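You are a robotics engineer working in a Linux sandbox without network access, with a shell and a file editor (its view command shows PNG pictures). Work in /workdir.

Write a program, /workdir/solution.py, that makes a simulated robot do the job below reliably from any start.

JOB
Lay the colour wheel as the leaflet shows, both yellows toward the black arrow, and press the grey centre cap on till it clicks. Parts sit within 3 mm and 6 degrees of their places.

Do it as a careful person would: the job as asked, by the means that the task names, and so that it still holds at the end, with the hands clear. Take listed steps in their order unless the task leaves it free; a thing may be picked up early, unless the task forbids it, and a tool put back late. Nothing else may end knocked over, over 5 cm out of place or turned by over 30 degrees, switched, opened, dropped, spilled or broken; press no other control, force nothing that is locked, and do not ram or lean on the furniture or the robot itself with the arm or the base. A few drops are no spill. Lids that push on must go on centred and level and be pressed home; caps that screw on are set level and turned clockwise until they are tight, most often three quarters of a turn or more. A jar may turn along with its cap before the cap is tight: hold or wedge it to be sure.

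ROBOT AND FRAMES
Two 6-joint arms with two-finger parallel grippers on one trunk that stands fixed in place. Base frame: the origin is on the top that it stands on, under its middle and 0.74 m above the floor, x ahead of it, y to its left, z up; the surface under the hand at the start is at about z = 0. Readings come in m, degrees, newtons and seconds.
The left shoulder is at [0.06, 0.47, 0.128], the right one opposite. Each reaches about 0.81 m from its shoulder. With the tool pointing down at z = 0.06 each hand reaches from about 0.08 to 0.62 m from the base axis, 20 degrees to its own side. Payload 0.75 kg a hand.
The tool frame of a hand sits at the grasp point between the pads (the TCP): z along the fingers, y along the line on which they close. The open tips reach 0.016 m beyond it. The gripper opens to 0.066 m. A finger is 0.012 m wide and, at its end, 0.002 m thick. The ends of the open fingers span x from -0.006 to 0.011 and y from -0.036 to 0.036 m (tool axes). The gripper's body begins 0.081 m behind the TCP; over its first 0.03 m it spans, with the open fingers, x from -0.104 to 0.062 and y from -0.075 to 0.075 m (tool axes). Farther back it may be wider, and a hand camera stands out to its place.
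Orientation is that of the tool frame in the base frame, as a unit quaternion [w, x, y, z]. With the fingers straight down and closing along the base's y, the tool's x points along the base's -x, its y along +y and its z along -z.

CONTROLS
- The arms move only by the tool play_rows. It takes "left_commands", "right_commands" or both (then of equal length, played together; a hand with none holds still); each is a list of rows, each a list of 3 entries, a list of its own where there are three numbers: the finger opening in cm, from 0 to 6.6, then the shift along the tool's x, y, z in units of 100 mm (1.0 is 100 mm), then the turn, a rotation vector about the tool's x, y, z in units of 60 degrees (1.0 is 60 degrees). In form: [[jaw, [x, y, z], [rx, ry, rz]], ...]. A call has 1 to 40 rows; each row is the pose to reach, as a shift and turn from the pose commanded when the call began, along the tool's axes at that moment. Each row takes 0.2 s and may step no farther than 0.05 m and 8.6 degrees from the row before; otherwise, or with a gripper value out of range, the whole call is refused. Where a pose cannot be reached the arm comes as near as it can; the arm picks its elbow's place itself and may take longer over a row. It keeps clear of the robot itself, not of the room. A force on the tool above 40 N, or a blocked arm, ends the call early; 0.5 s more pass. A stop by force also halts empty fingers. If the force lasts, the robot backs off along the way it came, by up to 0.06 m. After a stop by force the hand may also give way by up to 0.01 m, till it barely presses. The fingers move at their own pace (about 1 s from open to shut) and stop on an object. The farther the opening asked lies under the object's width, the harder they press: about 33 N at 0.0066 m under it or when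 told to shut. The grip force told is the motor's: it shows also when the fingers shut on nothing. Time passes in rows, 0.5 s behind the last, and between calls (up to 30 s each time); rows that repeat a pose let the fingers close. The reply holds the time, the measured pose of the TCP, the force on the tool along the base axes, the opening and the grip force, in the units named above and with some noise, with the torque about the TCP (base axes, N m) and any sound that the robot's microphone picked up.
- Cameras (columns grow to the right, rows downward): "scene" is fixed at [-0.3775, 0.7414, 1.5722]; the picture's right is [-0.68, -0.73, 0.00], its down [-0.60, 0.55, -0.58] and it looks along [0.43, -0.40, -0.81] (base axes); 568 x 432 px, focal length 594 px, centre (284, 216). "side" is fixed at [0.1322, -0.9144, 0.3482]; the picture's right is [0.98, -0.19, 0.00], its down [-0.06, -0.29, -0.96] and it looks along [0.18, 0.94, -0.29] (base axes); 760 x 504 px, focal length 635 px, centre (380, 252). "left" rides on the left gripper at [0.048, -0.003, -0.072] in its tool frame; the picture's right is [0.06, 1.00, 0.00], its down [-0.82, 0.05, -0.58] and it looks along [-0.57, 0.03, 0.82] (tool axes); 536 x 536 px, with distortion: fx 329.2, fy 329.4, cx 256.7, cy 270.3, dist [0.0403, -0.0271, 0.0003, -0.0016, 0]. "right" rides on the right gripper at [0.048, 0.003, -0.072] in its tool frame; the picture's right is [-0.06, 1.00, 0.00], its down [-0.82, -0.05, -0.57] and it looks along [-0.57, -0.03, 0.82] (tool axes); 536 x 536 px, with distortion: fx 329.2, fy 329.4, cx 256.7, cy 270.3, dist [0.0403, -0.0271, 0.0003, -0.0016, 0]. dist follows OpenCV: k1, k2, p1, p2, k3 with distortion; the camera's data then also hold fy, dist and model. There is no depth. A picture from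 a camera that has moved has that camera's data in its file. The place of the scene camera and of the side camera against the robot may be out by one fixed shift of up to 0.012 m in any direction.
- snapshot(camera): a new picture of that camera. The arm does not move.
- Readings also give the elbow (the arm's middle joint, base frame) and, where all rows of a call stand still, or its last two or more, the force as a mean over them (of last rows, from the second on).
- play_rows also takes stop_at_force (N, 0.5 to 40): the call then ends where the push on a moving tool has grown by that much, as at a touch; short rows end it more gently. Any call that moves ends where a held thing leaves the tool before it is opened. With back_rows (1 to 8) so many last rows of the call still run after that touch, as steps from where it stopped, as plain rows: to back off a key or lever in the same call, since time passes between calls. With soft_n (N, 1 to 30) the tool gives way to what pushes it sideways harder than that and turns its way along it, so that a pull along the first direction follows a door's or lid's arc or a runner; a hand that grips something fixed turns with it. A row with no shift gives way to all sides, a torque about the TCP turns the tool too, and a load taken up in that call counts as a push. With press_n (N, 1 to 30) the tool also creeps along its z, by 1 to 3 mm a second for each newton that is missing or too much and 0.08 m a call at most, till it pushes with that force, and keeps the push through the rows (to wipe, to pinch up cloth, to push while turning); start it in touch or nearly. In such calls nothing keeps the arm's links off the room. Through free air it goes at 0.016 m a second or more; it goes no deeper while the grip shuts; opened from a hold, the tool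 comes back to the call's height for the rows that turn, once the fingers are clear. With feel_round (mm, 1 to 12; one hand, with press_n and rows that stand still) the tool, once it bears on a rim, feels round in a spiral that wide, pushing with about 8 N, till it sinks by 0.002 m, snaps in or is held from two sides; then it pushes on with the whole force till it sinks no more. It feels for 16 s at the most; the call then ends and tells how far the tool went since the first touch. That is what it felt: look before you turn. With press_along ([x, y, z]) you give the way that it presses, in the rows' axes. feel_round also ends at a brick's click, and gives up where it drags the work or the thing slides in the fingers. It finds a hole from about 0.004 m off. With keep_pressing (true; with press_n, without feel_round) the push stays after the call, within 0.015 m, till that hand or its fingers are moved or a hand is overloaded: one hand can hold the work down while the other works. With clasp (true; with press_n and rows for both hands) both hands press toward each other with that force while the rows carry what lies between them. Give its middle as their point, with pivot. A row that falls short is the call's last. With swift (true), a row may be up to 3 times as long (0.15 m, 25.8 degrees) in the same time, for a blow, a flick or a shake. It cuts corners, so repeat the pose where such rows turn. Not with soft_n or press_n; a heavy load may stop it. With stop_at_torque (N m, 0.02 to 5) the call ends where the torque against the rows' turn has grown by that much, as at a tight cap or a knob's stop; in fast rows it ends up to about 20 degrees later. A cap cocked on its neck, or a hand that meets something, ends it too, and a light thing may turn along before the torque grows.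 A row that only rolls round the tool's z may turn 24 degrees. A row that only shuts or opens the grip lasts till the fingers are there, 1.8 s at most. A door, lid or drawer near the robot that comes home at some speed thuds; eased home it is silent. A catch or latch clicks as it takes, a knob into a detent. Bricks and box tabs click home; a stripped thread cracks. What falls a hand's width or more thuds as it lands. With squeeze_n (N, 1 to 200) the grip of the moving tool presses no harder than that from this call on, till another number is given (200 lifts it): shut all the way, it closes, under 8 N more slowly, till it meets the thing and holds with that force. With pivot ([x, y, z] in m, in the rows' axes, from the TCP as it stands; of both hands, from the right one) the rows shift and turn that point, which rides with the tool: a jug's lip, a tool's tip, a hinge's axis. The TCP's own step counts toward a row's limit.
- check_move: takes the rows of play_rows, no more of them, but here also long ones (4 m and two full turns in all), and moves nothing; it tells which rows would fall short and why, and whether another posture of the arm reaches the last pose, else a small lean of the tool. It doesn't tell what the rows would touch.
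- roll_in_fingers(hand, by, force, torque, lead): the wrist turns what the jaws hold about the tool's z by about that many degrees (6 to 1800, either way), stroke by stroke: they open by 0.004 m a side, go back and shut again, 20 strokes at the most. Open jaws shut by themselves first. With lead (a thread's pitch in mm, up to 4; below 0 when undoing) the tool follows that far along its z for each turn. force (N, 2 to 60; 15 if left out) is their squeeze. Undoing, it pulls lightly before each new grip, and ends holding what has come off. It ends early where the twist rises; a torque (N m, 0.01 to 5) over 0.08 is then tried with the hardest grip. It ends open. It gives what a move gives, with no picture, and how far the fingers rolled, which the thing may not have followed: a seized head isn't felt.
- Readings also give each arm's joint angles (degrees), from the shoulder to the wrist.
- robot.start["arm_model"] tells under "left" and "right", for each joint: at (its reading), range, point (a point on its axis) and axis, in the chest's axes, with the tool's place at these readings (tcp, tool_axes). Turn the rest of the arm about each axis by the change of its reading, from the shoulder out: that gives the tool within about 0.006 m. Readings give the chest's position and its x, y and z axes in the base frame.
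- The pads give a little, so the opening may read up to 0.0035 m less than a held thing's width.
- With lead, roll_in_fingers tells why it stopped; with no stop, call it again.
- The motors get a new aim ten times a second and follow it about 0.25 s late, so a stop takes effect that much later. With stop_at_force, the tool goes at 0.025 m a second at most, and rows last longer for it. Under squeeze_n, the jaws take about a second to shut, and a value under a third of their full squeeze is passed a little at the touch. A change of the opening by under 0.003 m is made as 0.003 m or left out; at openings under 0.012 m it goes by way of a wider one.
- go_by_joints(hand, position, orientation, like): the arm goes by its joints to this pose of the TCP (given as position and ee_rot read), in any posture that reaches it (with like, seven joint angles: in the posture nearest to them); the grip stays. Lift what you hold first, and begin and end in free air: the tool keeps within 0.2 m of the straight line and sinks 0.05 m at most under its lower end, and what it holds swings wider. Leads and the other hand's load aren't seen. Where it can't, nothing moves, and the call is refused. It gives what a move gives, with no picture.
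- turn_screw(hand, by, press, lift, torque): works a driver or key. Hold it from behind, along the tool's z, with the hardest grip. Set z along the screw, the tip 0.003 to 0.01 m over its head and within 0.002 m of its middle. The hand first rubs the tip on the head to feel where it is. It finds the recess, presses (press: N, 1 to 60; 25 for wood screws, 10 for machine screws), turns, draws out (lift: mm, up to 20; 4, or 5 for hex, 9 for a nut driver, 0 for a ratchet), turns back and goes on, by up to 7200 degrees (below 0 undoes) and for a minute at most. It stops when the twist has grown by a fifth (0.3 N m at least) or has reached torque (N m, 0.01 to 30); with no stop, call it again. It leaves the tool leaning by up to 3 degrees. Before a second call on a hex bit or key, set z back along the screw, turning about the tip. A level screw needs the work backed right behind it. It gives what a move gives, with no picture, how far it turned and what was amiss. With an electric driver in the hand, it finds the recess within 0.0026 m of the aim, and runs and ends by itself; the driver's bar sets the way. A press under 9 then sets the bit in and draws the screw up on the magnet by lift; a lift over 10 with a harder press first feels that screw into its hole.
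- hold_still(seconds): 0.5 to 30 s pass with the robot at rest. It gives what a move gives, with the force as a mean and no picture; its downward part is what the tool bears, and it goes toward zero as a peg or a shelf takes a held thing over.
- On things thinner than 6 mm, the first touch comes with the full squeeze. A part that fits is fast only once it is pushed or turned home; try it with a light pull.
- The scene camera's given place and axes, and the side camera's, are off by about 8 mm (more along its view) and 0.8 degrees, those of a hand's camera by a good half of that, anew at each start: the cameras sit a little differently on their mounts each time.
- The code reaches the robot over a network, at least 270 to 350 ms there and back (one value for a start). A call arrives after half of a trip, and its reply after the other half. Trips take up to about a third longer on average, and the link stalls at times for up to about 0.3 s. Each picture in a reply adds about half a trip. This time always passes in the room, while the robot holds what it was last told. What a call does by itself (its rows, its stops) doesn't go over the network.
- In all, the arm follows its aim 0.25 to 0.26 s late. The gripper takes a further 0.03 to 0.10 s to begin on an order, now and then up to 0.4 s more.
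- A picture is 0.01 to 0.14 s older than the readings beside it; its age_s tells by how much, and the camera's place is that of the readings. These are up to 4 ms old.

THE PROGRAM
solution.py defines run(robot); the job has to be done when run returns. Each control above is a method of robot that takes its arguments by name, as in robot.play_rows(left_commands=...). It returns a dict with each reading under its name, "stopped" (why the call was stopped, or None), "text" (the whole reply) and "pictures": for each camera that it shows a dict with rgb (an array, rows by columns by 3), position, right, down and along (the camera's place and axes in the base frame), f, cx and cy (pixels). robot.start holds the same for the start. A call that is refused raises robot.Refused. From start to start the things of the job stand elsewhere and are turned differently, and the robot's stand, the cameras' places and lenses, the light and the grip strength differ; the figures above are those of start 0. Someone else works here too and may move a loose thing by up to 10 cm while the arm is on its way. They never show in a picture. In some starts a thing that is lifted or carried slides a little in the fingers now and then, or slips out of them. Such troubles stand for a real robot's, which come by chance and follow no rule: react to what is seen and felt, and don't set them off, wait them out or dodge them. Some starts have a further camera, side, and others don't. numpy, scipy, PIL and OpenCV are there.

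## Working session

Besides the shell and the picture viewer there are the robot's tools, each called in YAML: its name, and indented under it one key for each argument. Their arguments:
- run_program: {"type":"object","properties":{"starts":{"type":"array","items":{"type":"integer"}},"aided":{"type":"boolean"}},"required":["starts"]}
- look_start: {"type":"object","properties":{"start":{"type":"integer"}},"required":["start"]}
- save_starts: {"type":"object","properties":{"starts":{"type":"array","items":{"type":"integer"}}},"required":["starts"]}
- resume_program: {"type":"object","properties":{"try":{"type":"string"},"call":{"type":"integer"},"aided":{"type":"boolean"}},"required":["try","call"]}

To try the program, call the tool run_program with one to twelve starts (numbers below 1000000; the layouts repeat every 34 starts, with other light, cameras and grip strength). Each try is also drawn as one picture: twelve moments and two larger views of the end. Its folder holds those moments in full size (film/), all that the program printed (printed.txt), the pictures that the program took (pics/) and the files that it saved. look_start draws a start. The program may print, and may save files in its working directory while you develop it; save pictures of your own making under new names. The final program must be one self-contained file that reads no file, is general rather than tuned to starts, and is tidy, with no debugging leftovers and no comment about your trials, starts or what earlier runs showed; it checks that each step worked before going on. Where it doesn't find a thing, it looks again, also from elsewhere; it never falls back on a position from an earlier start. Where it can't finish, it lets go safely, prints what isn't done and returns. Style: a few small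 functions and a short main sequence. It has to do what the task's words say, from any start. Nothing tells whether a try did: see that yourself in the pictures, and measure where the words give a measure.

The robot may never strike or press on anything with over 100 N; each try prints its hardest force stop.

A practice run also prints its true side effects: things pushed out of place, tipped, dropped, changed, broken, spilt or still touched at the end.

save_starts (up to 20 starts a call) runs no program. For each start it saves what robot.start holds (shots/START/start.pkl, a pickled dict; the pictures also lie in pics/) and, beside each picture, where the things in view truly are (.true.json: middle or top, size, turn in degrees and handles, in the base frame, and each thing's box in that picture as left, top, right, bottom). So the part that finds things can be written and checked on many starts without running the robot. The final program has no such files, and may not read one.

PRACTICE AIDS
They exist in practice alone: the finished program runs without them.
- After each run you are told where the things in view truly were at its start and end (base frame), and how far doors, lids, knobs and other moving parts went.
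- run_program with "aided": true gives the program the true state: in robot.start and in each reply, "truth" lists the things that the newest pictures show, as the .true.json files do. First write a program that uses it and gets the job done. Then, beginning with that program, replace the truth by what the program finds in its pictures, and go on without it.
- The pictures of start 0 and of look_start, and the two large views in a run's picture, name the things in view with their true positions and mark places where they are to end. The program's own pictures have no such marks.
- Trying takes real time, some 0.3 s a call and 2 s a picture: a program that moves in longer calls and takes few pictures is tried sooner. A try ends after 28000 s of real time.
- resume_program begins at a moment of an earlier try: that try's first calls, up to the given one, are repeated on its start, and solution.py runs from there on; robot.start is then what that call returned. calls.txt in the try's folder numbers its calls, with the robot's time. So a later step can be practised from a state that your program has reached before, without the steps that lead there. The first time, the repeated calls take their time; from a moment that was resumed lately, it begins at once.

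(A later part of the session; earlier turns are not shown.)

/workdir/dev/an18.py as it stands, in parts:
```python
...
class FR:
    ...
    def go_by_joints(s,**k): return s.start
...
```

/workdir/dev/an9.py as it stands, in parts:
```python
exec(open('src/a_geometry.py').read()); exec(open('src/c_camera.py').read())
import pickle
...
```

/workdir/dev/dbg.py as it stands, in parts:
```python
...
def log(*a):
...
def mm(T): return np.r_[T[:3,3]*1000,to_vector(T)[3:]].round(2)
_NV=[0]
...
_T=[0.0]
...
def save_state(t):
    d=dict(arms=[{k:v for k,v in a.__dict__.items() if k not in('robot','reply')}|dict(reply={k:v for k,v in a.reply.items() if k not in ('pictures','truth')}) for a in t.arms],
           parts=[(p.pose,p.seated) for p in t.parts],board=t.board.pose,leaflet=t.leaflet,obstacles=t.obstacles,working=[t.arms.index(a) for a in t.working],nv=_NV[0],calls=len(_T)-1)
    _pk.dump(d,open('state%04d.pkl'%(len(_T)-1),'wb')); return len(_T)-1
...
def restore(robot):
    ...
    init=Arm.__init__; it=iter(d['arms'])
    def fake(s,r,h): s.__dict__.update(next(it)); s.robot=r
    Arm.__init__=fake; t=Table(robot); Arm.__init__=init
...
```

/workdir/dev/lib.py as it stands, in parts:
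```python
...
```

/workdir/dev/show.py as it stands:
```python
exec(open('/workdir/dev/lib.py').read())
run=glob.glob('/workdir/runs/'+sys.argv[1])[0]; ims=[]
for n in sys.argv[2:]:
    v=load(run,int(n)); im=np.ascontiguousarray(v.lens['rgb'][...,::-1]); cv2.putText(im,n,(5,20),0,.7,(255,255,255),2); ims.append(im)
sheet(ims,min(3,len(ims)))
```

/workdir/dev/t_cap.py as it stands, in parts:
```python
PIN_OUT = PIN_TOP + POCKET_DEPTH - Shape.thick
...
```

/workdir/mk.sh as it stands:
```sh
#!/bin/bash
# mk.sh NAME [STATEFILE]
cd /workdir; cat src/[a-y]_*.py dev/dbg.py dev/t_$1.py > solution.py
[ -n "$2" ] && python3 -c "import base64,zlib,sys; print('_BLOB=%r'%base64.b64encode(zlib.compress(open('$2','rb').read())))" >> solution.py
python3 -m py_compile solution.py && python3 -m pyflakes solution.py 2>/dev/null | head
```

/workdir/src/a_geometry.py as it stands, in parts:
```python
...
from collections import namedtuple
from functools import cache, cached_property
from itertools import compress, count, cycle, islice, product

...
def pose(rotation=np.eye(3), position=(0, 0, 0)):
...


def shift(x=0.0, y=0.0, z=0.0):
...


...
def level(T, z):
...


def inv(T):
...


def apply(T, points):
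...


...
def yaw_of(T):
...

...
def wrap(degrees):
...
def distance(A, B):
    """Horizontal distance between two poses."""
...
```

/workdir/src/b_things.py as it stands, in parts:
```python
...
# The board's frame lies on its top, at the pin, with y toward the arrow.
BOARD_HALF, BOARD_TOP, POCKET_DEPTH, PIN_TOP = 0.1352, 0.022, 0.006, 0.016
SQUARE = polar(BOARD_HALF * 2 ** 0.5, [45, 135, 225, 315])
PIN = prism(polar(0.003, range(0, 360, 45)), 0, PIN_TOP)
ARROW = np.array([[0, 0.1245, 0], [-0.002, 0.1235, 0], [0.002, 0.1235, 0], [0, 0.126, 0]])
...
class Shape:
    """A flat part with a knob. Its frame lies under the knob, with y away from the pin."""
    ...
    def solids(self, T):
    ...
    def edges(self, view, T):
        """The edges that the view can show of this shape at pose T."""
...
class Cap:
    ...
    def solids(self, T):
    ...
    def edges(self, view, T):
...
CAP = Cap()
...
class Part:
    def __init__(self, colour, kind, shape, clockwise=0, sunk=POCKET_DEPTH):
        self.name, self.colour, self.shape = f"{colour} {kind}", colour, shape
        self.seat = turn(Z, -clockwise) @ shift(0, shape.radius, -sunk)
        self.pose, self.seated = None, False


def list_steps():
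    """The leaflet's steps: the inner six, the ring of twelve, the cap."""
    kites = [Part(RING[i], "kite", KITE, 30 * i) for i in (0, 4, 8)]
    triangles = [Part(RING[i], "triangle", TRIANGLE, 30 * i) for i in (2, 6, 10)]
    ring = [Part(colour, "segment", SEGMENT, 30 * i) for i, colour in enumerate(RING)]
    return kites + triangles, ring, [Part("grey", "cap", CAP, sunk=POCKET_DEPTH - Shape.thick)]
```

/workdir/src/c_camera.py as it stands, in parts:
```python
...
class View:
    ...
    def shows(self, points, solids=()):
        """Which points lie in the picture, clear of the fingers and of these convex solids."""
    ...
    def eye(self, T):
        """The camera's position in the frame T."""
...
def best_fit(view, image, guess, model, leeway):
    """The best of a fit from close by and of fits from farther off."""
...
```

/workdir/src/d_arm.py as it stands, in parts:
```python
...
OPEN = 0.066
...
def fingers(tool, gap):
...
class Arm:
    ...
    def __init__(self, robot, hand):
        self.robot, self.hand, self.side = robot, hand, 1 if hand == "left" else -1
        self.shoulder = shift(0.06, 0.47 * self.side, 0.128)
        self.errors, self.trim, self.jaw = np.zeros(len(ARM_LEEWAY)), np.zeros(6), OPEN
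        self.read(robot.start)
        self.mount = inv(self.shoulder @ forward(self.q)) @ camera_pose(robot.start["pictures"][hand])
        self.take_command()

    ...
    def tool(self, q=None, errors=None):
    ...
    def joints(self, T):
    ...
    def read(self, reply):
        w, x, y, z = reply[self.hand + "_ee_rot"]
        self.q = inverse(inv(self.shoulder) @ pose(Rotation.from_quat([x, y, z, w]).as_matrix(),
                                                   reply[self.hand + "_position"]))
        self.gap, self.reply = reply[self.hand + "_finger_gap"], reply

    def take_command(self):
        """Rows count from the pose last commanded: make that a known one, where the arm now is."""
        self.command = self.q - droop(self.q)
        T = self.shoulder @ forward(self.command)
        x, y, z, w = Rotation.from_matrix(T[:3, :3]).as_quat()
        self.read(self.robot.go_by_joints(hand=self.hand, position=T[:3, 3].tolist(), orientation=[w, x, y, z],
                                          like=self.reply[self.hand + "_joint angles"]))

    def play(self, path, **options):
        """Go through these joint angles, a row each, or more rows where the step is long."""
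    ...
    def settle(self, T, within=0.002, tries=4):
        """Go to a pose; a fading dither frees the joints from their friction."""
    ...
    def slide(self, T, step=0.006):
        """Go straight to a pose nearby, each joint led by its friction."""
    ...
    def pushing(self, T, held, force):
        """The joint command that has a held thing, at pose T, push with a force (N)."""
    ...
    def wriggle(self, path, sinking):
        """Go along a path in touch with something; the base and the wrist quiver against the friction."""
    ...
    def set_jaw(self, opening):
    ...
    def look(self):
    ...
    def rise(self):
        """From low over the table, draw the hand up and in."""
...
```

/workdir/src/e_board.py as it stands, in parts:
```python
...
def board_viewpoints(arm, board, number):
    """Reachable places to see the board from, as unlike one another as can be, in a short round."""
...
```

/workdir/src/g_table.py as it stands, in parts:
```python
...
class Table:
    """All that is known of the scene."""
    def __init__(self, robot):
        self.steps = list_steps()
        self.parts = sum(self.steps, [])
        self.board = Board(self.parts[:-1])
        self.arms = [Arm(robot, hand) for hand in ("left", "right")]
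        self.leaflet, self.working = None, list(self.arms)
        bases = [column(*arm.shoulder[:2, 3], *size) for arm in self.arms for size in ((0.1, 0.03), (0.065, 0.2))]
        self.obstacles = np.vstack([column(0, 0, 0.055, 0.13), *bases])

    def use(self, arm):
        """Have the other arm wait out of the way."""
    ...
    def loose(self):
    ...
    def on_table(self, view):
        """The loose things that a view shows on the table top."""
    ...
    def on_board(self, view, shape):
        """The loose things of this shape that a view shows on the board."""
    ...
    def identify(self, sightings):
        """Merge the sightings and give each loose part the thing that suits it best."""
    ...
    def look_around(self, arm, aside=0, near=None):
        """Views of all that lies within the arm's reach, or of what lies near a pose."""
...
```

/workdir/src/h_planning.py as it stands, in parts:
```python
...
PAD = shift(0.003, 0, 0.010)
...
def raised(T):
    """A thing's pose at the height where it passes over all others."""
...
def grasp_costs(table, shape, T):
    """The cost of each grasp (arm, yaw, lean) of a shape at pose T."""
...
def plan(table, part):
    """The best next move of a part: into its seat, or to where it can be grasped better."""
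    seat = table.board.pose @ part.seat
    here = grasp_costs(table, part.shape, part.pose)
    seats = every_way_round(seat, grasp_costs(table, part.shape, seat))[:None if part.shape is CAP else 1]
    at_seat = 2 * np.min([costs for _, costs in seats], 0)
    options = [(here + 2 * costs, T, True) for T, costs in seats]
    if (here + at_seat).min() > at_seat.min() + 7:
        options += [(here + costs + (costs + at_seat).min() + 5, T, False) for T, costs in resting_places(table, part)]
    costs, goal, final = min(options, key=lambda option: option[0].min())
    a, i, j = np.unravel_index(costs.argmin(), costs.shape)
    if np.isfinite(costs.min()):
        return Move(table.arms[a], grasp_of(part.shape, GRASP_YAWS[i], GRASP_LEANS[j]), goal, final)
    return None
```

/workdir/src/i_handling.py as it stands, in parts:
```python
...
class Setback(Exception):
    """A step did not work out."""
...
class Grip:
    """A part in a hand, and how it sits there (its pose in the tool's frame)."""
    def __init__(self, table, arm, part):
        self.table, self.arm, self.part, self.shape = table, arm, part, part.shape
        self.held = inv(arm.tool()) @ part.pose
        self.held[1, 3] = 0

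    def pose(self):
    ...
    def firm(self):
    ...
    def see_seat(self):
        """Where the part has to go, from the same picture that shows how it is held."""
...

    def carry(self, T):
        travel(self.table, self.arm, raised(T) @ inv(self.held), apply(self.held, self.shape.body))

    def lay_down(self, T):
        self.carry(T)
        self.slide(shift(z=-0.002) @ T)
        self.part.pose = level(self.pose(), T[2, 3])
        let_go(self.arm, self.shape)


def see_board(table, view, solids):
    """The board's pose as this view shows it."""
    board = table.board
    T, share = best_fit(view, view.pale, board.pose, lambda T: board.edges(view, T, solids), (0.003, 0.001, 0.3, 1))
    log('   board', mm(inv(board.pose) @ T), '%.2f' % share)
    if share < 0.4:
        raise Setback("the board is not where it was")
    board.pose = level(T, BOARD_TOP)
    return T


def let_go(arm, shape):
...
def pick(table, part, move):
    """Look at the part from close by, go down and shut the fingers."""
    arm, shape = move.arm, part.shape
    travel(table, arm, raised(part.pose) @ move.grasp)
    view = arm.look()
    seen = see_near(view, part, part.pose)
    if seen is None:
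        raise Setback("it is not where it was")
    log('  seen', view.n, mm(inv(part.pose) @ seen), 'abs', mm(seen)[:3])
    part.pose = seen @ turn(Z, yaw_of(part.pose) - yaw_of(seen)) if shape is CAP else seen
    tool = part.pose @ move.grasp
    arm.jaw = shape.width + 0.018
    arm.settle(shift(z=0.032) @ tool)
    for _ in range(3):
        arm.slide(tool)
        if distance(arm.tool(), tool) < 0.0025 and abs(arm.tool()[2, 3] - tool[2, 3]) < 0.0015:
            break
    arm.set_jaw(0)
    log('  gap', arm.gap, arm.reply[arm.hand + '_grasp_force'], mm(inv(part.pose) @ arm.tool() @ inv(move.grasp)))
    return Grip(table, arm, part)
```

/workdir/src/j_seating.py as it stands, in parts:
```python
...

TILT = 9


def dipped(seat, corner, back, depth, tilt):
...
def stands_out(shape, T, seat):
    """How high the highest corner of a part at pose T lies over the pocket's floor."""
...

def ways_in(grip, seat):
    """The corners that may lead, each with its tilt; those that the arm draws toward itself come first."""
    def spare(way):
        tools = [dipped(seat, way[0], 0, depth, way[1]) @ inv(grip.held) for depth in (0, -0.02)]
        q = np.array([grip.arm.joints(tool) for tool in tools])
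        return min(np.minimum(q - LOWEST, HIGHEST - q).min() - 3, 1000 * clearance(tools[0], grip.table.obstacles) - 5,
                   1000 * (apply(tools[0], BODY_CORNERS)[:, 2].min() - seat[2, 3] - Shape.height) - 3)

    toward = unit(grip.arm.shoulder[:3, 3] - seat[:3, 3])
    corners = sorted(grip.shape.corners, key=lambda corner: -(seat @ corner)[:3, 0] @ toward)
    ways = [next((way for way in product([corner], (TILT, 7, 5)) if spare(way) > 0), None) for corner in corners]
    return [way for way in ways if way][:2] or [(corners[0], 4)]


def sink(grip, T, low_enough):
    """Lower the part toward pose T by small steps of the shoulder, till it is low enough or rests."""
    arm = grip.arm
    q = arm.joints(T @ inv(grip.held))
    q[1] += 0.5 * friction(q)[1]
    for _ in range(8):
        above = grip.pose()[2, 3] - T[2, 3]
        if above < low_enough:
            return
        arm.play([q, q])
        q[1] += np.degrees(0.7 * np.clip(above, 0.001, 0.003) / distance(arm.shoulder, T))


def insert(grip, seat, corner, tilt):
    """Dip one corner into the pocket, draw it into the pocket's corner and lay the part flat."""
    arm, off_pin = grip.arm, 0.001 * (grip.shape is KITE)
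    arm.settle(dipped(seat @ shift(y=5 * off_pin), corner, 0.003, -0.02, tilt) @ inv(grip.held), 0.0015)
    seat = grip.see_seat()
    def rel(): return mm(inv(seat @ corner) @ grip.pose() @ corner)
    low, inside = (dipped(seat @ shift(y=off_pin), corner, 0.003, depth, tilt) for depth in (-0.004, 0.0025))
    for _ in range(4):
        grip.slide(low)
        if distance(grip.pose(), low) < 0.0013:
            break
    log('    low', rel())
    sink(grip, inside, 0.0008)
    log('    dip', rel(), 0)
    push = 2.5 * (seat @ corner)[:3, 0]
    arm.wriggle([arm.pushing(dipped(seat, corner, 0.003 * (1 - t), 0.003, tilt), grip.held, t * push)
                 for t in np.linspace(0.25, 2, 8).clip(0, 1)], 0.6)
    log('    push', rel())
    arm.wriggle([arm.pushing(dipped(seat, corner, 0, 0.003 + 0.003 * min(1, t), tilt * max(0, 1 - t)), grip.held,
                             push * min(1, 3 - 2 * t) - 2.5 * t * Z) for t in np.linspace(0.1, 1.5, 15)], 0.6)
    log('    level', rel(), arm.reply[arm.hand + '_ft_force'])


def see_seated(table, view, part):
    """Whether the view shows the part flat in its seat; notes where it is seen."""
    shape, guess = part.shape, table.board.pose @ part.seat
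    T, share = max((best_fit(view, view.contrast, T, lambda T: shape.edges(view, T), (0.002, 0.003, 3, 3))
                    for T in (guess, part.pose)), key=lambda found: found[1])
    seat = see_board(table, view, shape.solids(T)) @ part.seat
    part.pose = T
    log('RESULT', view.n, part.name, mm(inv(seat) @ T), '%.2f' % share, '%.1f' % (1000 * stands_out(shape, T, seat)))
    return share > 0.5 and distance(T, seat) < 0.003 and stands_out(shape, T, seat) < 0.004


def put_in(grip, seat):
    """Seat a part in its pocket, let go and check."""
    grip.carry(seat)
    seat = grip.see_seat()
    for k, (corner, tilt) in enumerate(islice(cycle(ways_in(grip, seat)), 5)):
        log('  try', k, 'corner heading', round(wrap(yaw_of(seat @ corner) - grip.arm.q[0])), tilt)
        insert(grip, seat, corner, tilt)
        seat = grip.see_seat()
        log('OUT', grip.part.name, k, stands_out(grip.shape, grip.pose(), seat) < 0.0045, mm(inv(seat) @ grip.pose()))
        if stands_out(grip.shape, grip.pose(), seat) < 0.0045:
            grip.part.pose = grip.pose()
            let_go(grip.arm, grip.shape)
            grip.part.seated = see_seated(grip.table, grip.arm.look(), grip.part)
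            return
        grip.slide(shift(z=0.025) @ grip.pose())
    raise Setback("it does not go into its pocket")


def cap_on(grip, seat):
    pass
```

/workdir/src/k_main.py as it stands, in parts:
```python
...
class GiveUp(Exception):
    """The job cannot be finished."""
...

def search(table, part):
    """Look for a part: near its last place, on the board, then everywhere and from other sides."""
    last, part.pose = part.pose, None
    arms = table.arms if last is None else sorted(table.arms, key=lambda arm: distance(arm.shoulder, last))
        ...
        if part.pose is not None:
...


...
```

```bash
cd /workdir && for s in 35 41 44; do echo == $s; grep -A200 "state.*grey cap" runs/026_start$s/log.txt | grep -v "^   board\|part in seat" | cut -c1-150 | sed 's/  */ /g' | head -64; done
```

```text
== 35
== state 214 grey cap
grey cap left True [152.14 -87.84 10.64] [-44. 42. 70. -8. 69. -71.]
 seen 71 [ 0.46 -0.41 1.41 0.05 0. -0. ] abs [609.27 308.9 1.02]
 gap 0.023 24.3 [ 0.01 0.71 -0.4 0.18 0.01 -0.11]
 held 72 [ 0.38 0.34 -0.55 -0.54 0.53 -0. ] 0.93
 held 73 [ 0.04 0.04 0.09 0.1 -0.29 0. ] 0.98
 held 74 [ 0.02 0.02 -0.04 0.03 -0.16 0. ] 0.98
C low 0 0 [-0.1 0.3 15.4 -0.1 0. ]
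C sunk 0 [ 1. 0. 10.1 0.1 -0.3] []
C sunk 1 [-0. 0.3 7. 0.1 0.1] []
 held 75 [-0.01 -0.02 0.1 0.02 0.06 0. ] 1.00
C seen [-0.4 -0.2 7.1 0.1 0.4]
C up [-0.4 0.5 15.3 -0.2 0.4]
 held 76 [ 0.01 0.02 -0.09 -0.02 -0.06 -0. ] 1.00
C low 1 0 [-0.1 -0.6 14. -0.1 0.4]
C sunk 0 [ 0.8 -0.3 10.5 0.2 -0.1] []
C sunk 1 [ 0.3 -0.2 7. -0.1 0. ] []
 held 77 [-0.01 -0.01 0.1 0.04 0.07 0. ] 1.00
C seen [ 0. -0.4 6.9 -0.2 0.4]
C up [ 1.5 0. 15.7 -0.3 0.1]
 held 78 [-0. 0.01 -0.1 -0.03 -0.08 -0. ] 0.98
C low 2 2 [-0.1 0.2 16.6 -0.1 0.3]
C sunk 0 [ 1.3 -0.6 10.8 0.2 -0.1] []
C sunk 1 [0.2 0.1 6.7 0. 0.1] []
 held 79 [ 0.01 -0. 0.09 0.07 0.03 -0. ] 1.00
C seen [-0.3 -0.1 6.6 -0.1 0.5]
C up [-0.3 -1.1 15.6 -0.2 0.4]
 held 80 [ 0. 0.01 -0.11 -0.05 -0.08 0. ] 0.96
C low 3 1 [ 0.2 0.2 16.2 0.1 0. ]
C sunk 0 [ 0.7 -0.4 10.5 0.3 -0.3] []
C sunk 1 [0.3 0.2 8. 0.2 0.1] []
 held 81 [-0.01 -0.01 0.11 0.05 0.12 0. ] 1.00
C seen [-0.3 -0.2 8. 0.1 0.5]
C up [ 0.4 -0.8 16.4 0. 0. ]
 held 82 [ 0.01 0.02 -0.1 -0.01 -0.09 0. ] 1.00
C low 4 1 [-0.5 0.1 16.3 -0. 0. ]
C sunk 0 [ 0.2 -0.4 10.5 0. -0.1] []
C sunk 1 [-0. 0.3 6.4 0. 0.2] []
 held 83 [-0.01 -0.02 0.1 0.01 0.09 0. ] 1.00
C seen [-0.2 0.1 6.1 -0. 0.6]
C up [ 1. -0.9 15.7 -0. 0.1]
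 held 84 [ 0.02 0.03 -0.11 0.03 -0.16 0. ] 0.98
C low 5 1 [ 0.2 -0.2 15. -0.1 0. ]
C sunk 0 [ 0.8 -0.7 12. 0.2 -0.3] []
C sunk 1 [0.7 0. 8.4 0.1 0. ] []
C sunk 2 [ 0.4 0.3 4.3 0.1 -0. ] []
 held 85 [-0.01 -0. 0.08 0.02 0.13 -0. ] 1.00
C seen [-0.4 -0.2 4.2 -0. 0.4]
C press 2 [ 1.6 0.1 2.9 0.1 -0.3] [-0.2, 1.7, 4.7] []
C press 3 [ 0.9 0.4 1.6 0.2 -0.1] [-7.3, 6.6, 2.1] ['heard: snap']
C press 4 [ 0.9 0.3 1.5 0. -0.3] [-3.9, 3.9, 2.7] []
C press 5 [ 0.9 0.4 1. -0. -0.2] [0.9, -0.7, 5.8] []
C press 6 [ 0.9 0.4 0.1 0.1 -0.2] [0.9, -1.1, 5.5] []
 held 86 [ 0.04 -0.13 1.74 -0.38 -0.05 0. ] 0.98
C seen [ 0.2 -0.1 1.9 -0.3 -0.2]
RESULT 87 grey cap [ 0.08 -0.19 2.65 -0.31 -0.14 0.94] 0.85 2.7
== state 285 after cap
== 41
== state 264 grey cap
grey cap left False [-180. 0. 0.] [-78. 44. 72. 4. 68. 14.]
 seen 77 [-0.33 0.5 2.14 -0.03 -0.06 0.18] abs [537.27 179.7 1.03]
 gap 0.0228 29.2 [-0.78 -0.13 -3.57 0.29 0.19 0.05]
 held 78 [ 0.4 -0.49 -0.51 0.18 0.07 0. ] 0.74
grey cap right True [ 0. 180. 0.] [ 47. 52. 52. -0. 74. 139.]
 seen 79 [-1.3 0.64 1.3 -0.01 -0.02 0.37] abs [159.67 -2.04 1.3 ]
 gap 0.0228 30.6 [-0.31 -0.04 0.58 -0. -0.2 -0.06]
 held 80 [ 1.6 -0.76 -0.37 -0.37 -0.21 -0. ] 0.80
 held 81 [-0.1 0.01 0.25 -0. 0.12 -0. ] 0.76
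 held 82 [-0.07 -0.08 0.01 -0.27 0.3 -0. ] 0.79
C low 0 3 [ 0.2 -0.1 15.9 -0.1 0. ]
C sunk 0 [ 0.9 -0.9 12.9 0.1 0.2] []
C sunk 1 [ 1.2 -0.7 12.8 0.3 0.4] []
C sunk 2 [-0.2 1.7 6.1 -0.3 -0. ] []
 held 83 [-0.04 0.01 0.14 0.05 -0.06 0. ] 0.78
C seen [ 0.3 0.1 5.8 -0.1 -0.1]
C up [ 0.3 -1.1 17.1 -0.2 0.1]
 held 84 [ 0.12 0.09 -0.19 0.3 -0.17 -0. ] 0.76
C low 1 1 [ 0. -0.5 15.7 -0.1 -0. ]
C sunk 0 [ 2.7 -0.4 13. 0.4 0.6] []
C sunk 1 [ 2.4 -0.3 12.8 0.4 0.6] []
C sunk 2 [ 0. 1.1 6. -0.1 0.1] []
 held 85 [-0.1 -0.04 0.21 -0.09 0.02 -0. ] 0.79
C seen [ 0.8 -0. 5.7 -0. 0. ]
C up [ 1.6 0.3 17.6 0.3 0.2]
 held 86 [ 0.02 -0.04 -0.08 -0.22 0.07 0. ] 0.79
C low 2 1 [ 0.5 0.2 16.4 -0.1 0.1]
C sunk 0 [ 2.5 -0.9 12.8 0.4 0.6] []
C sunk 1 [ 0.9 1. 11.1 -0.1 0.3] []
C sunk 2 [-0. 1.3 5.8 -0.2 0.1] []
 held 87 [-0.02 0.04 0.1 0.15 -0.09 -0. ] 0.78
C seen [ 0.7 -0. 5.6 0.2 -0.1]
C up [-0.3 -2.2 16.9 -0. 0.1]
 held 88 [ 0.09 -0.02 -0.18 -0.09 -0.06 -0. ] 0.76
C low 3 0 [ 0.3 0.4 16.9 -0. -0. ]
C sunk 0 [ 1.6 -1. 12.7 0.4 0.4] []
C sunk 1 [-1. 1.1 7.3 0. 0.1] []
 held 89 [-0.07 0.01 0.14 0.07 0.04 0. ] 0.76
C seen [-0.3 0. 7.3 0.2 0.1]
C up [-0.3 -1.4 18.3 0.1 -0.2]
 held 90 [ 0.16 0.04 -0.22 0.11 -0.14 0. ] 0.76
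C low 4 2 [-0. -0.4 15.6 0. -0.2]
C sunk 0 [ 2.2 -0.4 12.6 0.4 0.6] []
C sunk 1 [-0.2 1. 8.3 -0.1 0.1] []
C sunk 2 [-0.2 1.2 3.7 -0.1 -0. ] []
 held 91 [-0.1 -0.03 0.16 -0.05 -0. -0. ] 0.78
C seen [ 0.6 -0.1 3.3 -0. 0. ]
C up [-1.5 1. 14.2 -0.2 -0.3]
 held 92 [ 0.03 -0.02 -0.11 -0.14 0.17 0. ] 0.79
C low 5 2 [ 0.3 0.3 15.5 0. -0. ]
C sunk 0 [-0.1 1.4 12.1 0. -0. ] []
C sunk 1 [-0.9 1.3 9.2 -0.1 -0.2] []
C sunk 2 [-1. 1.5 3.7 -0.2 -0.3] []
 held 93 [-0.07 0. 0.17 0.09 -0.11 0. ] 0.78
C seen [ 0. 0.2 3.5 0. -0.4]
C press 2 [-0.3 1.6 2.3 0.1 -0.2] [1.3, 1.6, 2.4] ['heard: snap']
C press 3 [-0.2 1.6 2.2 0. 0.1] [-1.6, -2.7, 5.8] []
C press 4 [-0.3 1.6 2.2 0. -0.1] [-11.7, -12.4, 2.9] []
C press 5 [-0.1 1.7 2.1 0.2 0.1] [-0.4, 0.3, 9.1] []
C press 6 [-0.2 1.6 2. 0.2 0.1] [-2.4, -2.3, 8.5] []
 held 94 [ 0.14 -0.09 0.11 -0.55 0.06 0. ] 0.78
C seen [ 0.2 0.2 2.2 -0.2 0.1]
RESULT 95 grey cap [-0.32 0.01 2.52 -0.1 0.3 1.47] 0.74 2.6
== 44
== state 212 grey cap
grey cap left True [-177. -23.3 -12.38] [ -54. 56. 45. -2. 72. -157.]
 seen 71 [ 0.24 0.33 1.3 0.01 0.09 -0. ] abs [441.05 175.11 1.07]
 gap 0.0228 29.3 [ 0.07 0.45 -0.43 0.13 0.19 0.08]
 held 72 [-0.92 0.48 -0.44 -0.06 -0.14 0. ] 0.87
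 held 73 [ 0.07 0.02 -0.07 0.05 -0.42 0. ] 0.91
 held 74 [ 0.02 0.02 0.12 -0.1 0.03 -0. ] 0.91
C low 0 1 [ 0.4 0. 15.9 0.2 -0.1]
C sunk 0 [ 0.9 0.3 11.9 0.2 -0.3] []
C sunk 1 [-0.8 1. 7.2 -0.1 0.2] []
 held 75 [-0.1 -0.01 0.04 -0.02 0.48 -0. ] 0.89
C seen [-0.2 -0.3 7.3 -0.1 0.8]
C up [-0.4 0.6 17.4 0.1 -0. ]
 held 76 [-0. -0.03 -0.03 -0.06 0.02 0. ] 0.87
C low 1 3 [-0.2 0.4 16. -0.1 0.2]
C sunk 0 [ 2.2 0.2 12.6 0.4 -0.6] []
C sunk 1 [-0.9 0.4 6.7 -0.2 0.2] []
 held 77 [-0. -0.02 -0.02 -0.12 -0.1 -0. ] 0.87
C seen [-0.1 -0.4 6.8 -0.4 0.3]
C up [ 0.6 0. 17.3 0.2 -0.1]
 held 78 [ 0.02 0.02 0.02 0.06 0.06 -0. ] 0.89
C low 2 4 [-0.5 0.4 15.3 0. 0.2]
C sunk 0 [-0.5 0.3 11.8 0. -0. ] []
C sunk 1 [-1. 0.7 8.3 -0.2 0.2] []
C sunk 2 [-0.5 1.1 3.8 -0. 0.2] []
 held 79 [-0.01 -0.01 0.06 -0.07 0.12 -0. ] 0.92
C seen [ 0.5 -0.2 3.7 -0.1 0.5]
C up [-0.9 1.1 15.4 -0.1 0.4]
 held 80 [-0.02 0.02 -0.07 -0.04 0.01 -0. ] 0.89
C low 3 0 [-0.2 0.5 15.7 0.1 -0. ]
C sunk 0 [ 0.7 0.9 11.3 0.2 0. ] []
C sunk 1 [-0.8 0.9 7.5 -0.3 0.4] []
 held 81 [ 0.03 0.02 0.04 0.21 -0.14 -0. ] 0.83
C seen [-0.1 -0.5 7.7 -0.1 0.5]
C up [ 0.6 0.2 16.3 -0.2 0.2]
 held 82 [-0.02 -0.02 -0.01 -0.07 0.11 0. ] 0.92
C low 4 1 [-0.7 -0.1 15.4 0. 0.3]
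C sunk 0 [ 0.9 0.3 11.8 0.2 -0.2] []
C sunk 1 [-0.9 1.3 7. 0. 0.3] []
 held 83 [ 0.02 0. 0.04 0.03 -0.09 -0. ] 0.92
C seen [0. 0.2 7.3 0.1 0.3]
C up [ 0.5 -1.1 16.9 0. 0. ]
 held 84 [-0.02 -0.01 -0. -0.06 0.09 -0. ] 0.91
C low 5 2 [ 0.2 -0.2 14.8 0. -0.1]
C sunk 0 [ 2.6 -0.8 12.6 0.4 -0.4] []
C sunk 1 [-0.8 0.8 7.6 -0.2 0.2] []
 held 85 [-0.06 0.02 -0.03 0.14 0.27 -0. ] 0.85
C seen [ 0.1 -0.5 7.8 0. 0.6]
C press 2 [-0.4 0.8 4.7 -0.4 0.2] [-10.1, 14.6, -0.8] []
C press 3 [-0.2 1.1 2.2 -0.1 0.2] [-2.7, 3.5, 3.6] ['heard: snap']
C press 4 [-0.1 1.2 2. -0.1 0.1] [-5.0, 9.4, 3.9] []
C press 5 [-0. 1.1 1.8 -0.1 0.1] [5.5, -8.0, 10.9] []
C press 6 [ 0.2 1.1 1.8 -0.2 0.2] [-7.5, 10.7, 5.6] []
 held 86 [-0.34 -0.06 0.55 0.24 -0.52 -0. ] 0.93
C seen [ 0.4 -0. 2.1 0.2 -0.2]
RESULT 87 grey cap [ 0.23 0.02 2.4 -0.22 -0.52 -0.22] 0.80 2.5
== state 295 after cap
```

```bash
cd /workdir && cat > dev/t_cap2.py <<'E'
def run(robot):
    table=restore(robot); arm=table.arms[0]; part=table.parts[-1]
    def heard(): return [l[:150] for l in arm.reply['text'].split('\n') if not l.startswith(('left', 'right', 'chest', 'time'))]
    seat=table.board.pose@part.seat; tool0=arm.tool()
    tip=shift(0.003,0,0.016); G=pose(tool0[:3,:3],seat[:3,3]+[0,0,CAP.height+.002])
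    arm.set_jaw(0); arm.settle(shift(z=.008)@G@inv(tip),.001)
    for f in (0,3,6,10,15,20,25,30):
        try: arm.wriggle([arm.pushing(G,tip,-f*Z)]*6,.6)
        except Stopped as e: log('stopped',e); break
        log(f,(arm.tool()@tip-G)[:3,3]*1000,arm.reply['left_ft_force'],heard())
    arm.play([arm.q]*2); arm.slide(tool0); arm.set_jaw(OPEN)
    see_seated(table,arm.look(),part)
    part.pose=pose(np.eye(3),part.pose[:3,3]); grasp=inv(part.pose)@pose(tool0[:3,:3],part.pose[:3,3]+[0,0,.009])@inv(PAD)
    arm.jaw=.036; arm.settle(shift(z=.03)@part.pose@grasp); arm.slide(part.pose@grasp); arm.slide(part.pose@grasp); arm.set_jaw(0); T=arm.tool()
    for f in (1,2,3,4):
        arm.wriggle([arm.pushing(T,np.eye(4),f*Z)]*6,-1); log('pull',f,(arm.tool()-T)[:3,3]*1000,arm.reply['left_ft_force'],heard())
    arm.play([arm.q]*2); let_go(arm,CAP); see_seated(table,arm.look(),part)
E
./mk.sh cap2 runs/026_start35/state0285.pkl
```

```text
(no output)
```

resume_program:
  try: "026_start35"
  call: 285
  aided: true

```text
start 35: the program ran to its end; ended at 642 s after 27 calls; force stops 0; side effects: none; picture: runs/027_start35/film.png
truly, at the start (base frame, m): colour wheel board middle [0.385, 0.12, 0.019], turned -90.0 degrees; yellow kite middle [0.383, 0.32, 0.014], turned -93.0 degrees; red kite middle [0.447, 0.563, 0.014], turned -6.0 degrees; blue kite middle [0.231, 0.533, 0.014], turned -21.0 degrees; orange triangle middle [0.456, -0.079, 0.014], turned -170.0 degrees; violet triangle middle [0.163, 0.062, 0.014], turned 129.0 degrees; green triangle middle [0.271, -0.14, 0.014], turned 69.0 degrees; yellow segment middle [0.413, -0.246, 0.014], turned 11.0 degrees; amber segment middle [0.178, 0.208, 0.014], turned 127.0 degrees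; orange segment middle [0.627, -0.235, 0.014], turned 175.0 degrees; scarlet segment middle [0.438, 0.459, 0.014], turned -5.0 degrees; red segment middle [0.216, 0.433, 0.014], turned 151.0 degrees; magenta segment middle [0.281, -0.268, 0.014], turned 37.0 degrees; violet segment middle [0.235, 0.315, 0.014], turned 78.0 degrees; indigo segment middle [0.518, -0.188, 0.014], turned 73.0 degrees; blue segment middle [0.581, 0.419, 0.014], turned -44.0 degrees
truly, at the end (base frame, m): colour wheel board middle [0.385, 0.121, 0.019], turned -91.0 degrees; yellow kite middle [0.423, 0.12, 0.03], turned -91.0 degrees; red kite middle [0.366, 0.088, 0.03], turned 149.0 degrees; blue kite middle [0.366, 0.153, 0.03], turned 29.0 degrees; orange triangle middle [0.456, -0.079, 0.014], turned -170.0 degrees; violet triangle middle [0.163, 0.062, 0.014], turned 129.0 degrees; green triangle middle [0.271, -0.14, 0.014], turned 69.0 degrees; yellow segment middle [0.413, -0.246, 0.014], turned 11.0 degrees; amber segment middle [0.178, 0.208, 0.014], turned 127.0 degrees; orange segment middle [0.627, -0.235, 0.014], turned 175.0 degrees; scarlet segment middle [0.438, 0.459, 0.014], turned -5.0 degrees; red segment middle [0.216, 0.433, 0.014], turned 151.0 degrees; magenta segment middle [0.281, -0.268, 0.014], turned 37.0 degrees; violet segment middle [0.235, 0.315, 0.014], turned 78.0 degrees; indigo segment middle [0.518, -0.188, 0.014], turned 73.0 degrees; blue segment middle [0.581, 0.419, 0.014], turned -44.0 degrees
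```

```bash
cd /workdir && cat runs/027_start35/log.txt | cut -c1-160; python3 dev/show.py 027_start35 88 89
```

```text
0 [ 1.87 -0.48  2.34] [-0.8, 1.1, 0.9] []
3 [0.37 1.15 0.41] [-6.0, 4.3, 1.0] []
6 [0.5  1.01 0.1 ] [-3.8, 3.1, 5.7] []
10 [ 0.7   0.77 -0.01] [-4.3, 3.7, 11.0] []
15 [ 0.89  0.75 -0.3 ] [-7.0, 6.8, 14.3] []
20 [ 0.99  0.65 -0.4 ] [2.1, -1.9, 24.2] []
25 [ 0.99  0.61 -0.6 ] [-4.2, 4.1, 26.9] []
30 [ 0.99  0.61 -0.7 ] [-4.3, 4.2, 31.9] []
   board [ 0.03 -0.04 -0.12  0.16  0.14 -0.01] 0.82
RESULT 88 grey cap [ 0.07 -0.22  2.62 -0.45  0.03 -0.07] 0.84 2.7
pull 1 [-0.1   0.1   0.08] [-1.3, 0.3, -3.7] []
pull 2 [0.19 0.59 0.08] [9.2, -8.9, 0.5] []
pull 3 [-0.2  0.7  0.2] [-3.7, 1.7, -4.6] []
pull 4 [-0.5  0.3  0.3] [0.6, -0.9, -4.1] []
   board [-0.15 -0.47 -0.21  0.16  0.16 -0.29] 0.81
RESULT 89 grey cap [ 0.04 -0.17  2.41 -0.4  -0.03  0.24] 0.84 2.5
```

View /workdir/v/a.jpg

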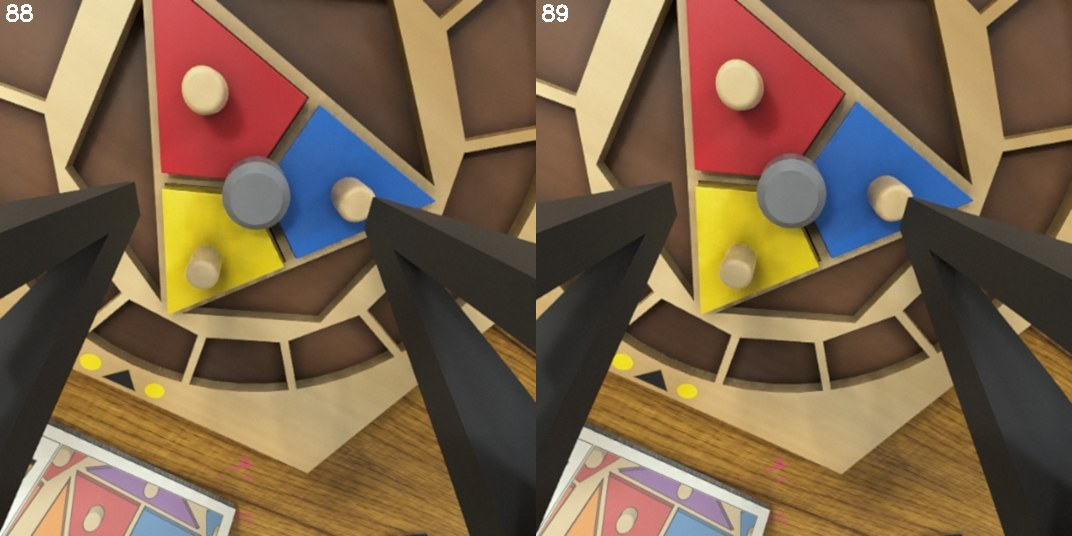

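```bash
cd /workdir && python3 - <<'E'
def sub(f,a,b,n=1):
    s=open(f).read(); assert s.count(a)>=1,(f,a); open(f,'w').write(s.replace(a,b) if n==0 else s.replace(a,b,n))
sub('src/a_geometry.py','from functools','from contextlib import suppress\nfrom functools')
sub('src/b_things.py','0.1352, 0.022, 0.006, 0.016\n','0.1352, 0.022, 0.006, 0.016\nCAP_SEAT = 0.006\n')
sub('src/b_things.py','sunk=POCKET_DEPTH - Shape.thick','sunk=-CAP_SEAT')
sub('src/b_things.py','self.pose, self.seated = None, False','self.pose, self.seated, self.setbacks = None, False, 0')
sub('src/d_arm.py','np.zeros(6), OPEN\n','np.zeros(6), OPEN\n        self.heard = ""\n')
sub('src/d_arm.py','''reply[self.hand + "_finger_gap"], reply
''','''reply[self.hand + "_finger_gap"], reply
        self.heard += "".join(line for line in reply["text"].splitlines() if line.startswith("heard"))
''')
sub('src/d_arm.py','''        self.read(self.robot.go_by_joints(hand=self.hand, position=T[:3, 3].tolist(), orientation=[w, x, y, z],
                                          like=self.reply[self.hand + "_joint angles"]))''','''        with suppress(self.robot.Refused):
            self.read(self.robot.go_by_joints(hand=self.hand, position=T[:3, 3].tolist(), orientation=[w, x, y, z],
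                                              like=self.reply[self.hand + "_joint angles"]))''')
sub('src/g_table.py','self.leaflet, self.working = None, list(self.arms)','self.leaflet, self.grip, self.working = None, None, list(self.arms)')
sub('src/h_planning.py','''    here = grasp_costs(table, part.shape, part.pose)
''','''    here = grasp_costs(table, part.shape, part.pose)
    here += np.random.default_rng(part.setbacks).uniform(0, min(3, part.setbacks), here.shape)
''')
# handling
sub('src/i_handling.py','''        self.held = inv(arm.tool()) @ part.pose
        self.held[1, 3] = 0
''','''        self.origin, self.held, arm.heard = part.pose, inv(arm.tool()) @ part.pose, ""
        self.held[1, 3] = 0
''')
sub('src/i_handling.py','''    def carry(self, T):
''','''    def lift(self):
        self.slide(raised(self.pose()), 0.01)

    def carry(self, T):
''')
sub('src/i_handling.py','''        self.part.pose = level(self.pose(), T[2, 3])
        let_go(self.arm, self.shape)
''','''        self.release()
        self.part.pose = level(self.part.pose, T[2, 3])

    def release(self):
        self.part.pose, self.table.grip = self.pose(), None
        let_go(self.arm, self.shape)
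''')
sub('src/i_handling.py',"    if share < 0.4:\n        raise Setback(\"the board","    if share < 0.45:\n        raise Setback(\"the board")
sub('src/i_handling.py','''    return Grip(table, arm, part)
''','''    grip = table.grip = Grip(table, arm, part)
    if not grip.firm():
        raise Setback("the fingers missed it")
    grip.lift()
    grip.look()
    return grip


def empty_hands(table):
    """After a setback: lay back what is still held, open the fingers and draw them clear."""
    grip = table.grip
    if grip and grip.firm():
        grip.lift()
        grip.lay_down(grip.origin)
    elif grip:
        grip.release()
    else:
        for arm in table.working:
            let_go(arm, CAP)
''')
sub('src/i_handling.py','go down and shut the fingers.','go down, shut the fingers and lift it.')
s=open('src/j_seating.py').read()
a=s.index('def see_seated')
s=s[:a]+'''def see_seated(table, view, part):
    """Whether the view shows the part flat in its seat; notes where it is seen."""
    shape, guess = part.shape, table.board.pose @ part.seat
    T, share = max((best_fit(view, view.contrast, T, lambda T: shape.edges(view, T), (0.002, 0.003, 3, 3))
                    for T in (guess, part.pose)), key=lambda found: found[1])
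    seat = see_board(table, view, shape.solids(T)) @ part.seat
    part.pose = T
    log('RESULT', view.n, part.name, mm(inv(seat) @ T), '%.2f' % share, '%.1f' % (1000 * stands_out(shape, T, seat)))
    return share > 0.5 and lies_in(shape, T, seat)


def put_in(grip, seat):
    """Seat a part in its pocket, let go and check."""
    grip.carry(seat)
    seat = grip.see_seat()
    for k, (corner, tilt) in enumerate(islice(cycle(ways_in(grip, seat)), 5)):
        log('  try', k, 'corner heading', round(wrap(yaw_of(seat @ corner) - grip.arm.q[0])), tilt)
        insert(grip, seat, corner, tilt)
        seat = grip.see_seat()
        log('OUT', grip.part.name, k, stands_out(grip.shape, grip.pose(), seat) < 0.0045, mm(inv(seat) @ grip.pose()))
        if stands_out(grip.shape, grip.pose(), seat) < 0.0045:
            grip.release()
            grip.part.seated = see_seated(grip.table, grip.arm.look(), grip.part)
            return
        grip.slide(shift(z=0.025) @ grip.pose())
    raise Setback("it does not go into its pocket")


def press_home(grip, seat):
    """Lower the cap, and press ever harder once the pin is in its hole. Tells whether it went home."""
    arm = grip.arm
    for force in (0, 1, 2, 2, 3, 4, 6, 8, 11, 14):
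        height = grip.pose()[2, 3] - seat[2, 3]
        if force > 2 and height > PIN_OUT - 0.002:
            return False
        heights = np.linspace(height, max(-0.001, min(height, PIN_OUT) - 0.003), 8)
        with suppress(Stopped):
            arm.wriggle([arm.pushing(seat @ shift(z=z), grip.held, -force * Z) for z in heights], 0.6)
        log('    press', force, mm(inv(seat) @ grip.pose()), arm.heard)
        if "snap" in arm.heard or "click" in arm.heard:
            return True
    seat = grip.see_seat()
    return grip.pose()[2, 3] - seat[2, 3] < 0.0015


def cap_on(grip, seat):
    """Centre the cap over the pin, press it on, let go and check."""
    grip.carry(seat)
    seat = grip.see_seat()
    for _ in range(5):
        grip.arm.settle(seat @ shift(z=PIN_OUT + 0.015) @ inv(grip.held), 0.001)
        seat = grip.see_seat()
        approach(grip, seat @ shift(z=PIN_OUT + 0.004), 0.0007)
        if press_home(grip, seat):
            grip.part.seated = True
            grip.arm.play([grip.arm.q] * 2)
            grip.release()
            grip.part.seated = see_seated(grip.table, grip.arm.look(), grip.part)
            return
        grip.slide(shift(z=0.015) @ grip.pose())
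    raise Setback("it does not go onto the pin")
'''
s=s.replace("TILT = 9\n","TILT = 9\nPIN_OUT = PIN_TOP - CAP_SEAT\n")
s=s.replace('''def ways_in(''','''def lies_in(shape, T, seat):
    return distance(T, seat) < 0.003 and stands_out(shape, T, seat) < 0.004


def ways_in(''')
s=s.replace('''def sink(''','''def approach(grip, T, within):
    for _ in range(6):
        grip.slide(T)
        if distance(grip.pose(), T) < within:
            return


def sink(''')
s=s.replace('''    for _ in range(4):
        grip.slide(low)
        if distance(grip.pose(), low) < 0.0013:
            break
''','''    approach(grip, low, 0.0013)
''')
open('src/j_seating.py','w').write(s)
s=open('src/k_main.py').read()
a=s.index('def search(')
s=s[:a]+'''def check_board(table):
    """Find the board anew, and see from several sides that the seated parts still lie in their seats."""
    board, verdicts = table.board, {part: [] for part in table.board.parts if part.seated}
    arm = min(table.arms, key=lambda arm: distance(arm.shoulder, board.pose))
    table.use(arm)
    arm.rise()
    for q in board_viewpoints(arm, board, 5):
        arm.play([q] * 3)
        view = arm.look()
        T, share = board.search(view, board.pose, 0.12, range(-21, 22, 3))
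        log('check', view.n, mm(inv(board.pose) @ T), '%.2f' % share)
        if share > 0.55:
            board.pose = level(T, BOARD_TOP)
            for part, seen in verdicts.items():
                seat, shape = T @ part.seat, part.shape
                if view.shows(apply(seat, shape.top[:, :3])).mean() > 0.85:
                    found, share = best_fit(view, view.contrast, seat, lambda T: shape.edges(view, T), (0.002, 0.003, 3, 3))
                    seen.append(share > 0.5 and lies_in(shape, found, seat))
                    log('     ', part.name, mm(inv(seat) @ found), '%.2f' % share, '%.1f' % (1000 * stands_out(shape, found, seat)), seen[-1])
    for part, seen in verdicts.items():
        part.seated = 2 * sum(seen) >= len(seen)
        part.pose = board.pose @ part.seat
    log('CHECK', {p.name: (int(sum(s)), len(s)) for p, s in verdicts.items() if not s or not all(s)})


def search(table, part):
    """Look for a part: near its last place, on the board, then everywhere and from other sides."""
    last, part.pose = part.pose, None
    arms = table.arms if last is None else sorted(table.arms, key=lambda arm: distance(arm.shoulder, last))
    for arm, aside, near in [(arms[0], 0, last)] + [(arm, aside, None) for aside in (20, -25) for arm in arms]:
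        views = table.look_around(arm, aside, near)
        table.identify([s for view in views for s in table.on_table(view) + table.on_board(view, part.shape)])
        log('search', part.name, arm.hand, aside, views[0].n, views[-1].n, part.pose is not None and mm(part.pose))
        if part.pose is not None:
            return
    raise GiveUp(f"the {part.name} was not found")


def move_once(table, part):
    """Take the part to its seat, or to a place where it can be grasped better."""
    move = plan(table, part)
    if move is None:
        raise GiveUp(f"the {part.name} is out of reach")
    log(part.name, move.arm.hand, move.final, mm(move.grasp)[3:], move.arm.joints(move.goal @ move.grasp).round())
    grip = pick(table, part, move)
    if not move.final:
        grip.lay_down(move.goal)
    elif part.shape is CAP:
        cap_on(grip, move.goal)
    else:
        put_in(grip, move.goal)


def lay(table, part):
    """Move the part till it is seated; after a setback, take stock first."""
    troubled = False
    for _ in range(12):
        try:
            if troubled:
                empty_hands(table)
                check_board(table)
            if not part.seated and (troubled or part.pose is None):
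                search(table, part)
            if not part.seated:
                move_once(table, part)
            if part.seated:
                return
            troubled = False
        except (Setback, Stopped) as trouble:
            print(f"The {part.name} needs another try: {trouble}")
            log('FAIL', part.name, repr(trouble), _NV[0], [a.heard for a in table.arms])
            troubled, part.setbacks = True, part.setbacks + 1
    raise GiveUp(f"the {part.name} could not be seated")


def complete(table, parts):
    """Lay these parts in their order, till a look from all sides shows them all seated."""
    for _ in range(4):
        for part in parts:
            if not part.seated:
                lay(table, part)
        check_board(table)
        if all(part.seated for part in parts):
            return
    raise GiveUp("parts keep coming out of their seats")


def run(robot):
    table = Table(robot)
    try:
        survey(table)
        for parts in accumulate(table.steps):
            complete(table, parts)
    except (GiveUp, Stopped, robot.Refused) as reason:
        print(f"Stopped: {reason}. Not done:", ", ".join(part.name for part in table.loose()))
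        with suppress(Stopped, robot.Refused):
            empty_hands(table)
    with suppress(Stopped, robot.Refused):
        table.use(None)
'''
open('src/k_main.py','w').write(s)
sub('src/a_geometry.py','import compress','import accumulate, compress')
sub('dev/dbg.py',"parts=[(p.pose,p.seated) for p in t.parts]","parts=[(p.pose,p.seated) for p in t.parts],version=2")
sub('dev/dbg.py',"s.__dict__.update(next(it)); s.robot=r","s.heard=''; s.__dict__.update(next(it)); s.robot=r")
E
cat > dev/t_full.py <<'E'
_run=run
def run(robot):
    t0=_time.time(); _run(robot); log('END', _T[0], len(_T), round(_time.time()-t0))
_survey=survey
def survey(table):
    _survey(table)
    tr={t['name']:t for t in table.arms[0].robot.start.get('truth',[])}
    log('WRONG',[(p.name,round(1000*np.linalg.norm(p.pose[:2,3]-tr[p.name]['centre'][:2]))) for p in table.parts if p.name in tr and p.pose is not None and np.linalg.norm(p.pose[:2,3]-tr[p.name]['centre'][:2])>.015])
E
./mk.sh full
```

```text
(no output)
```

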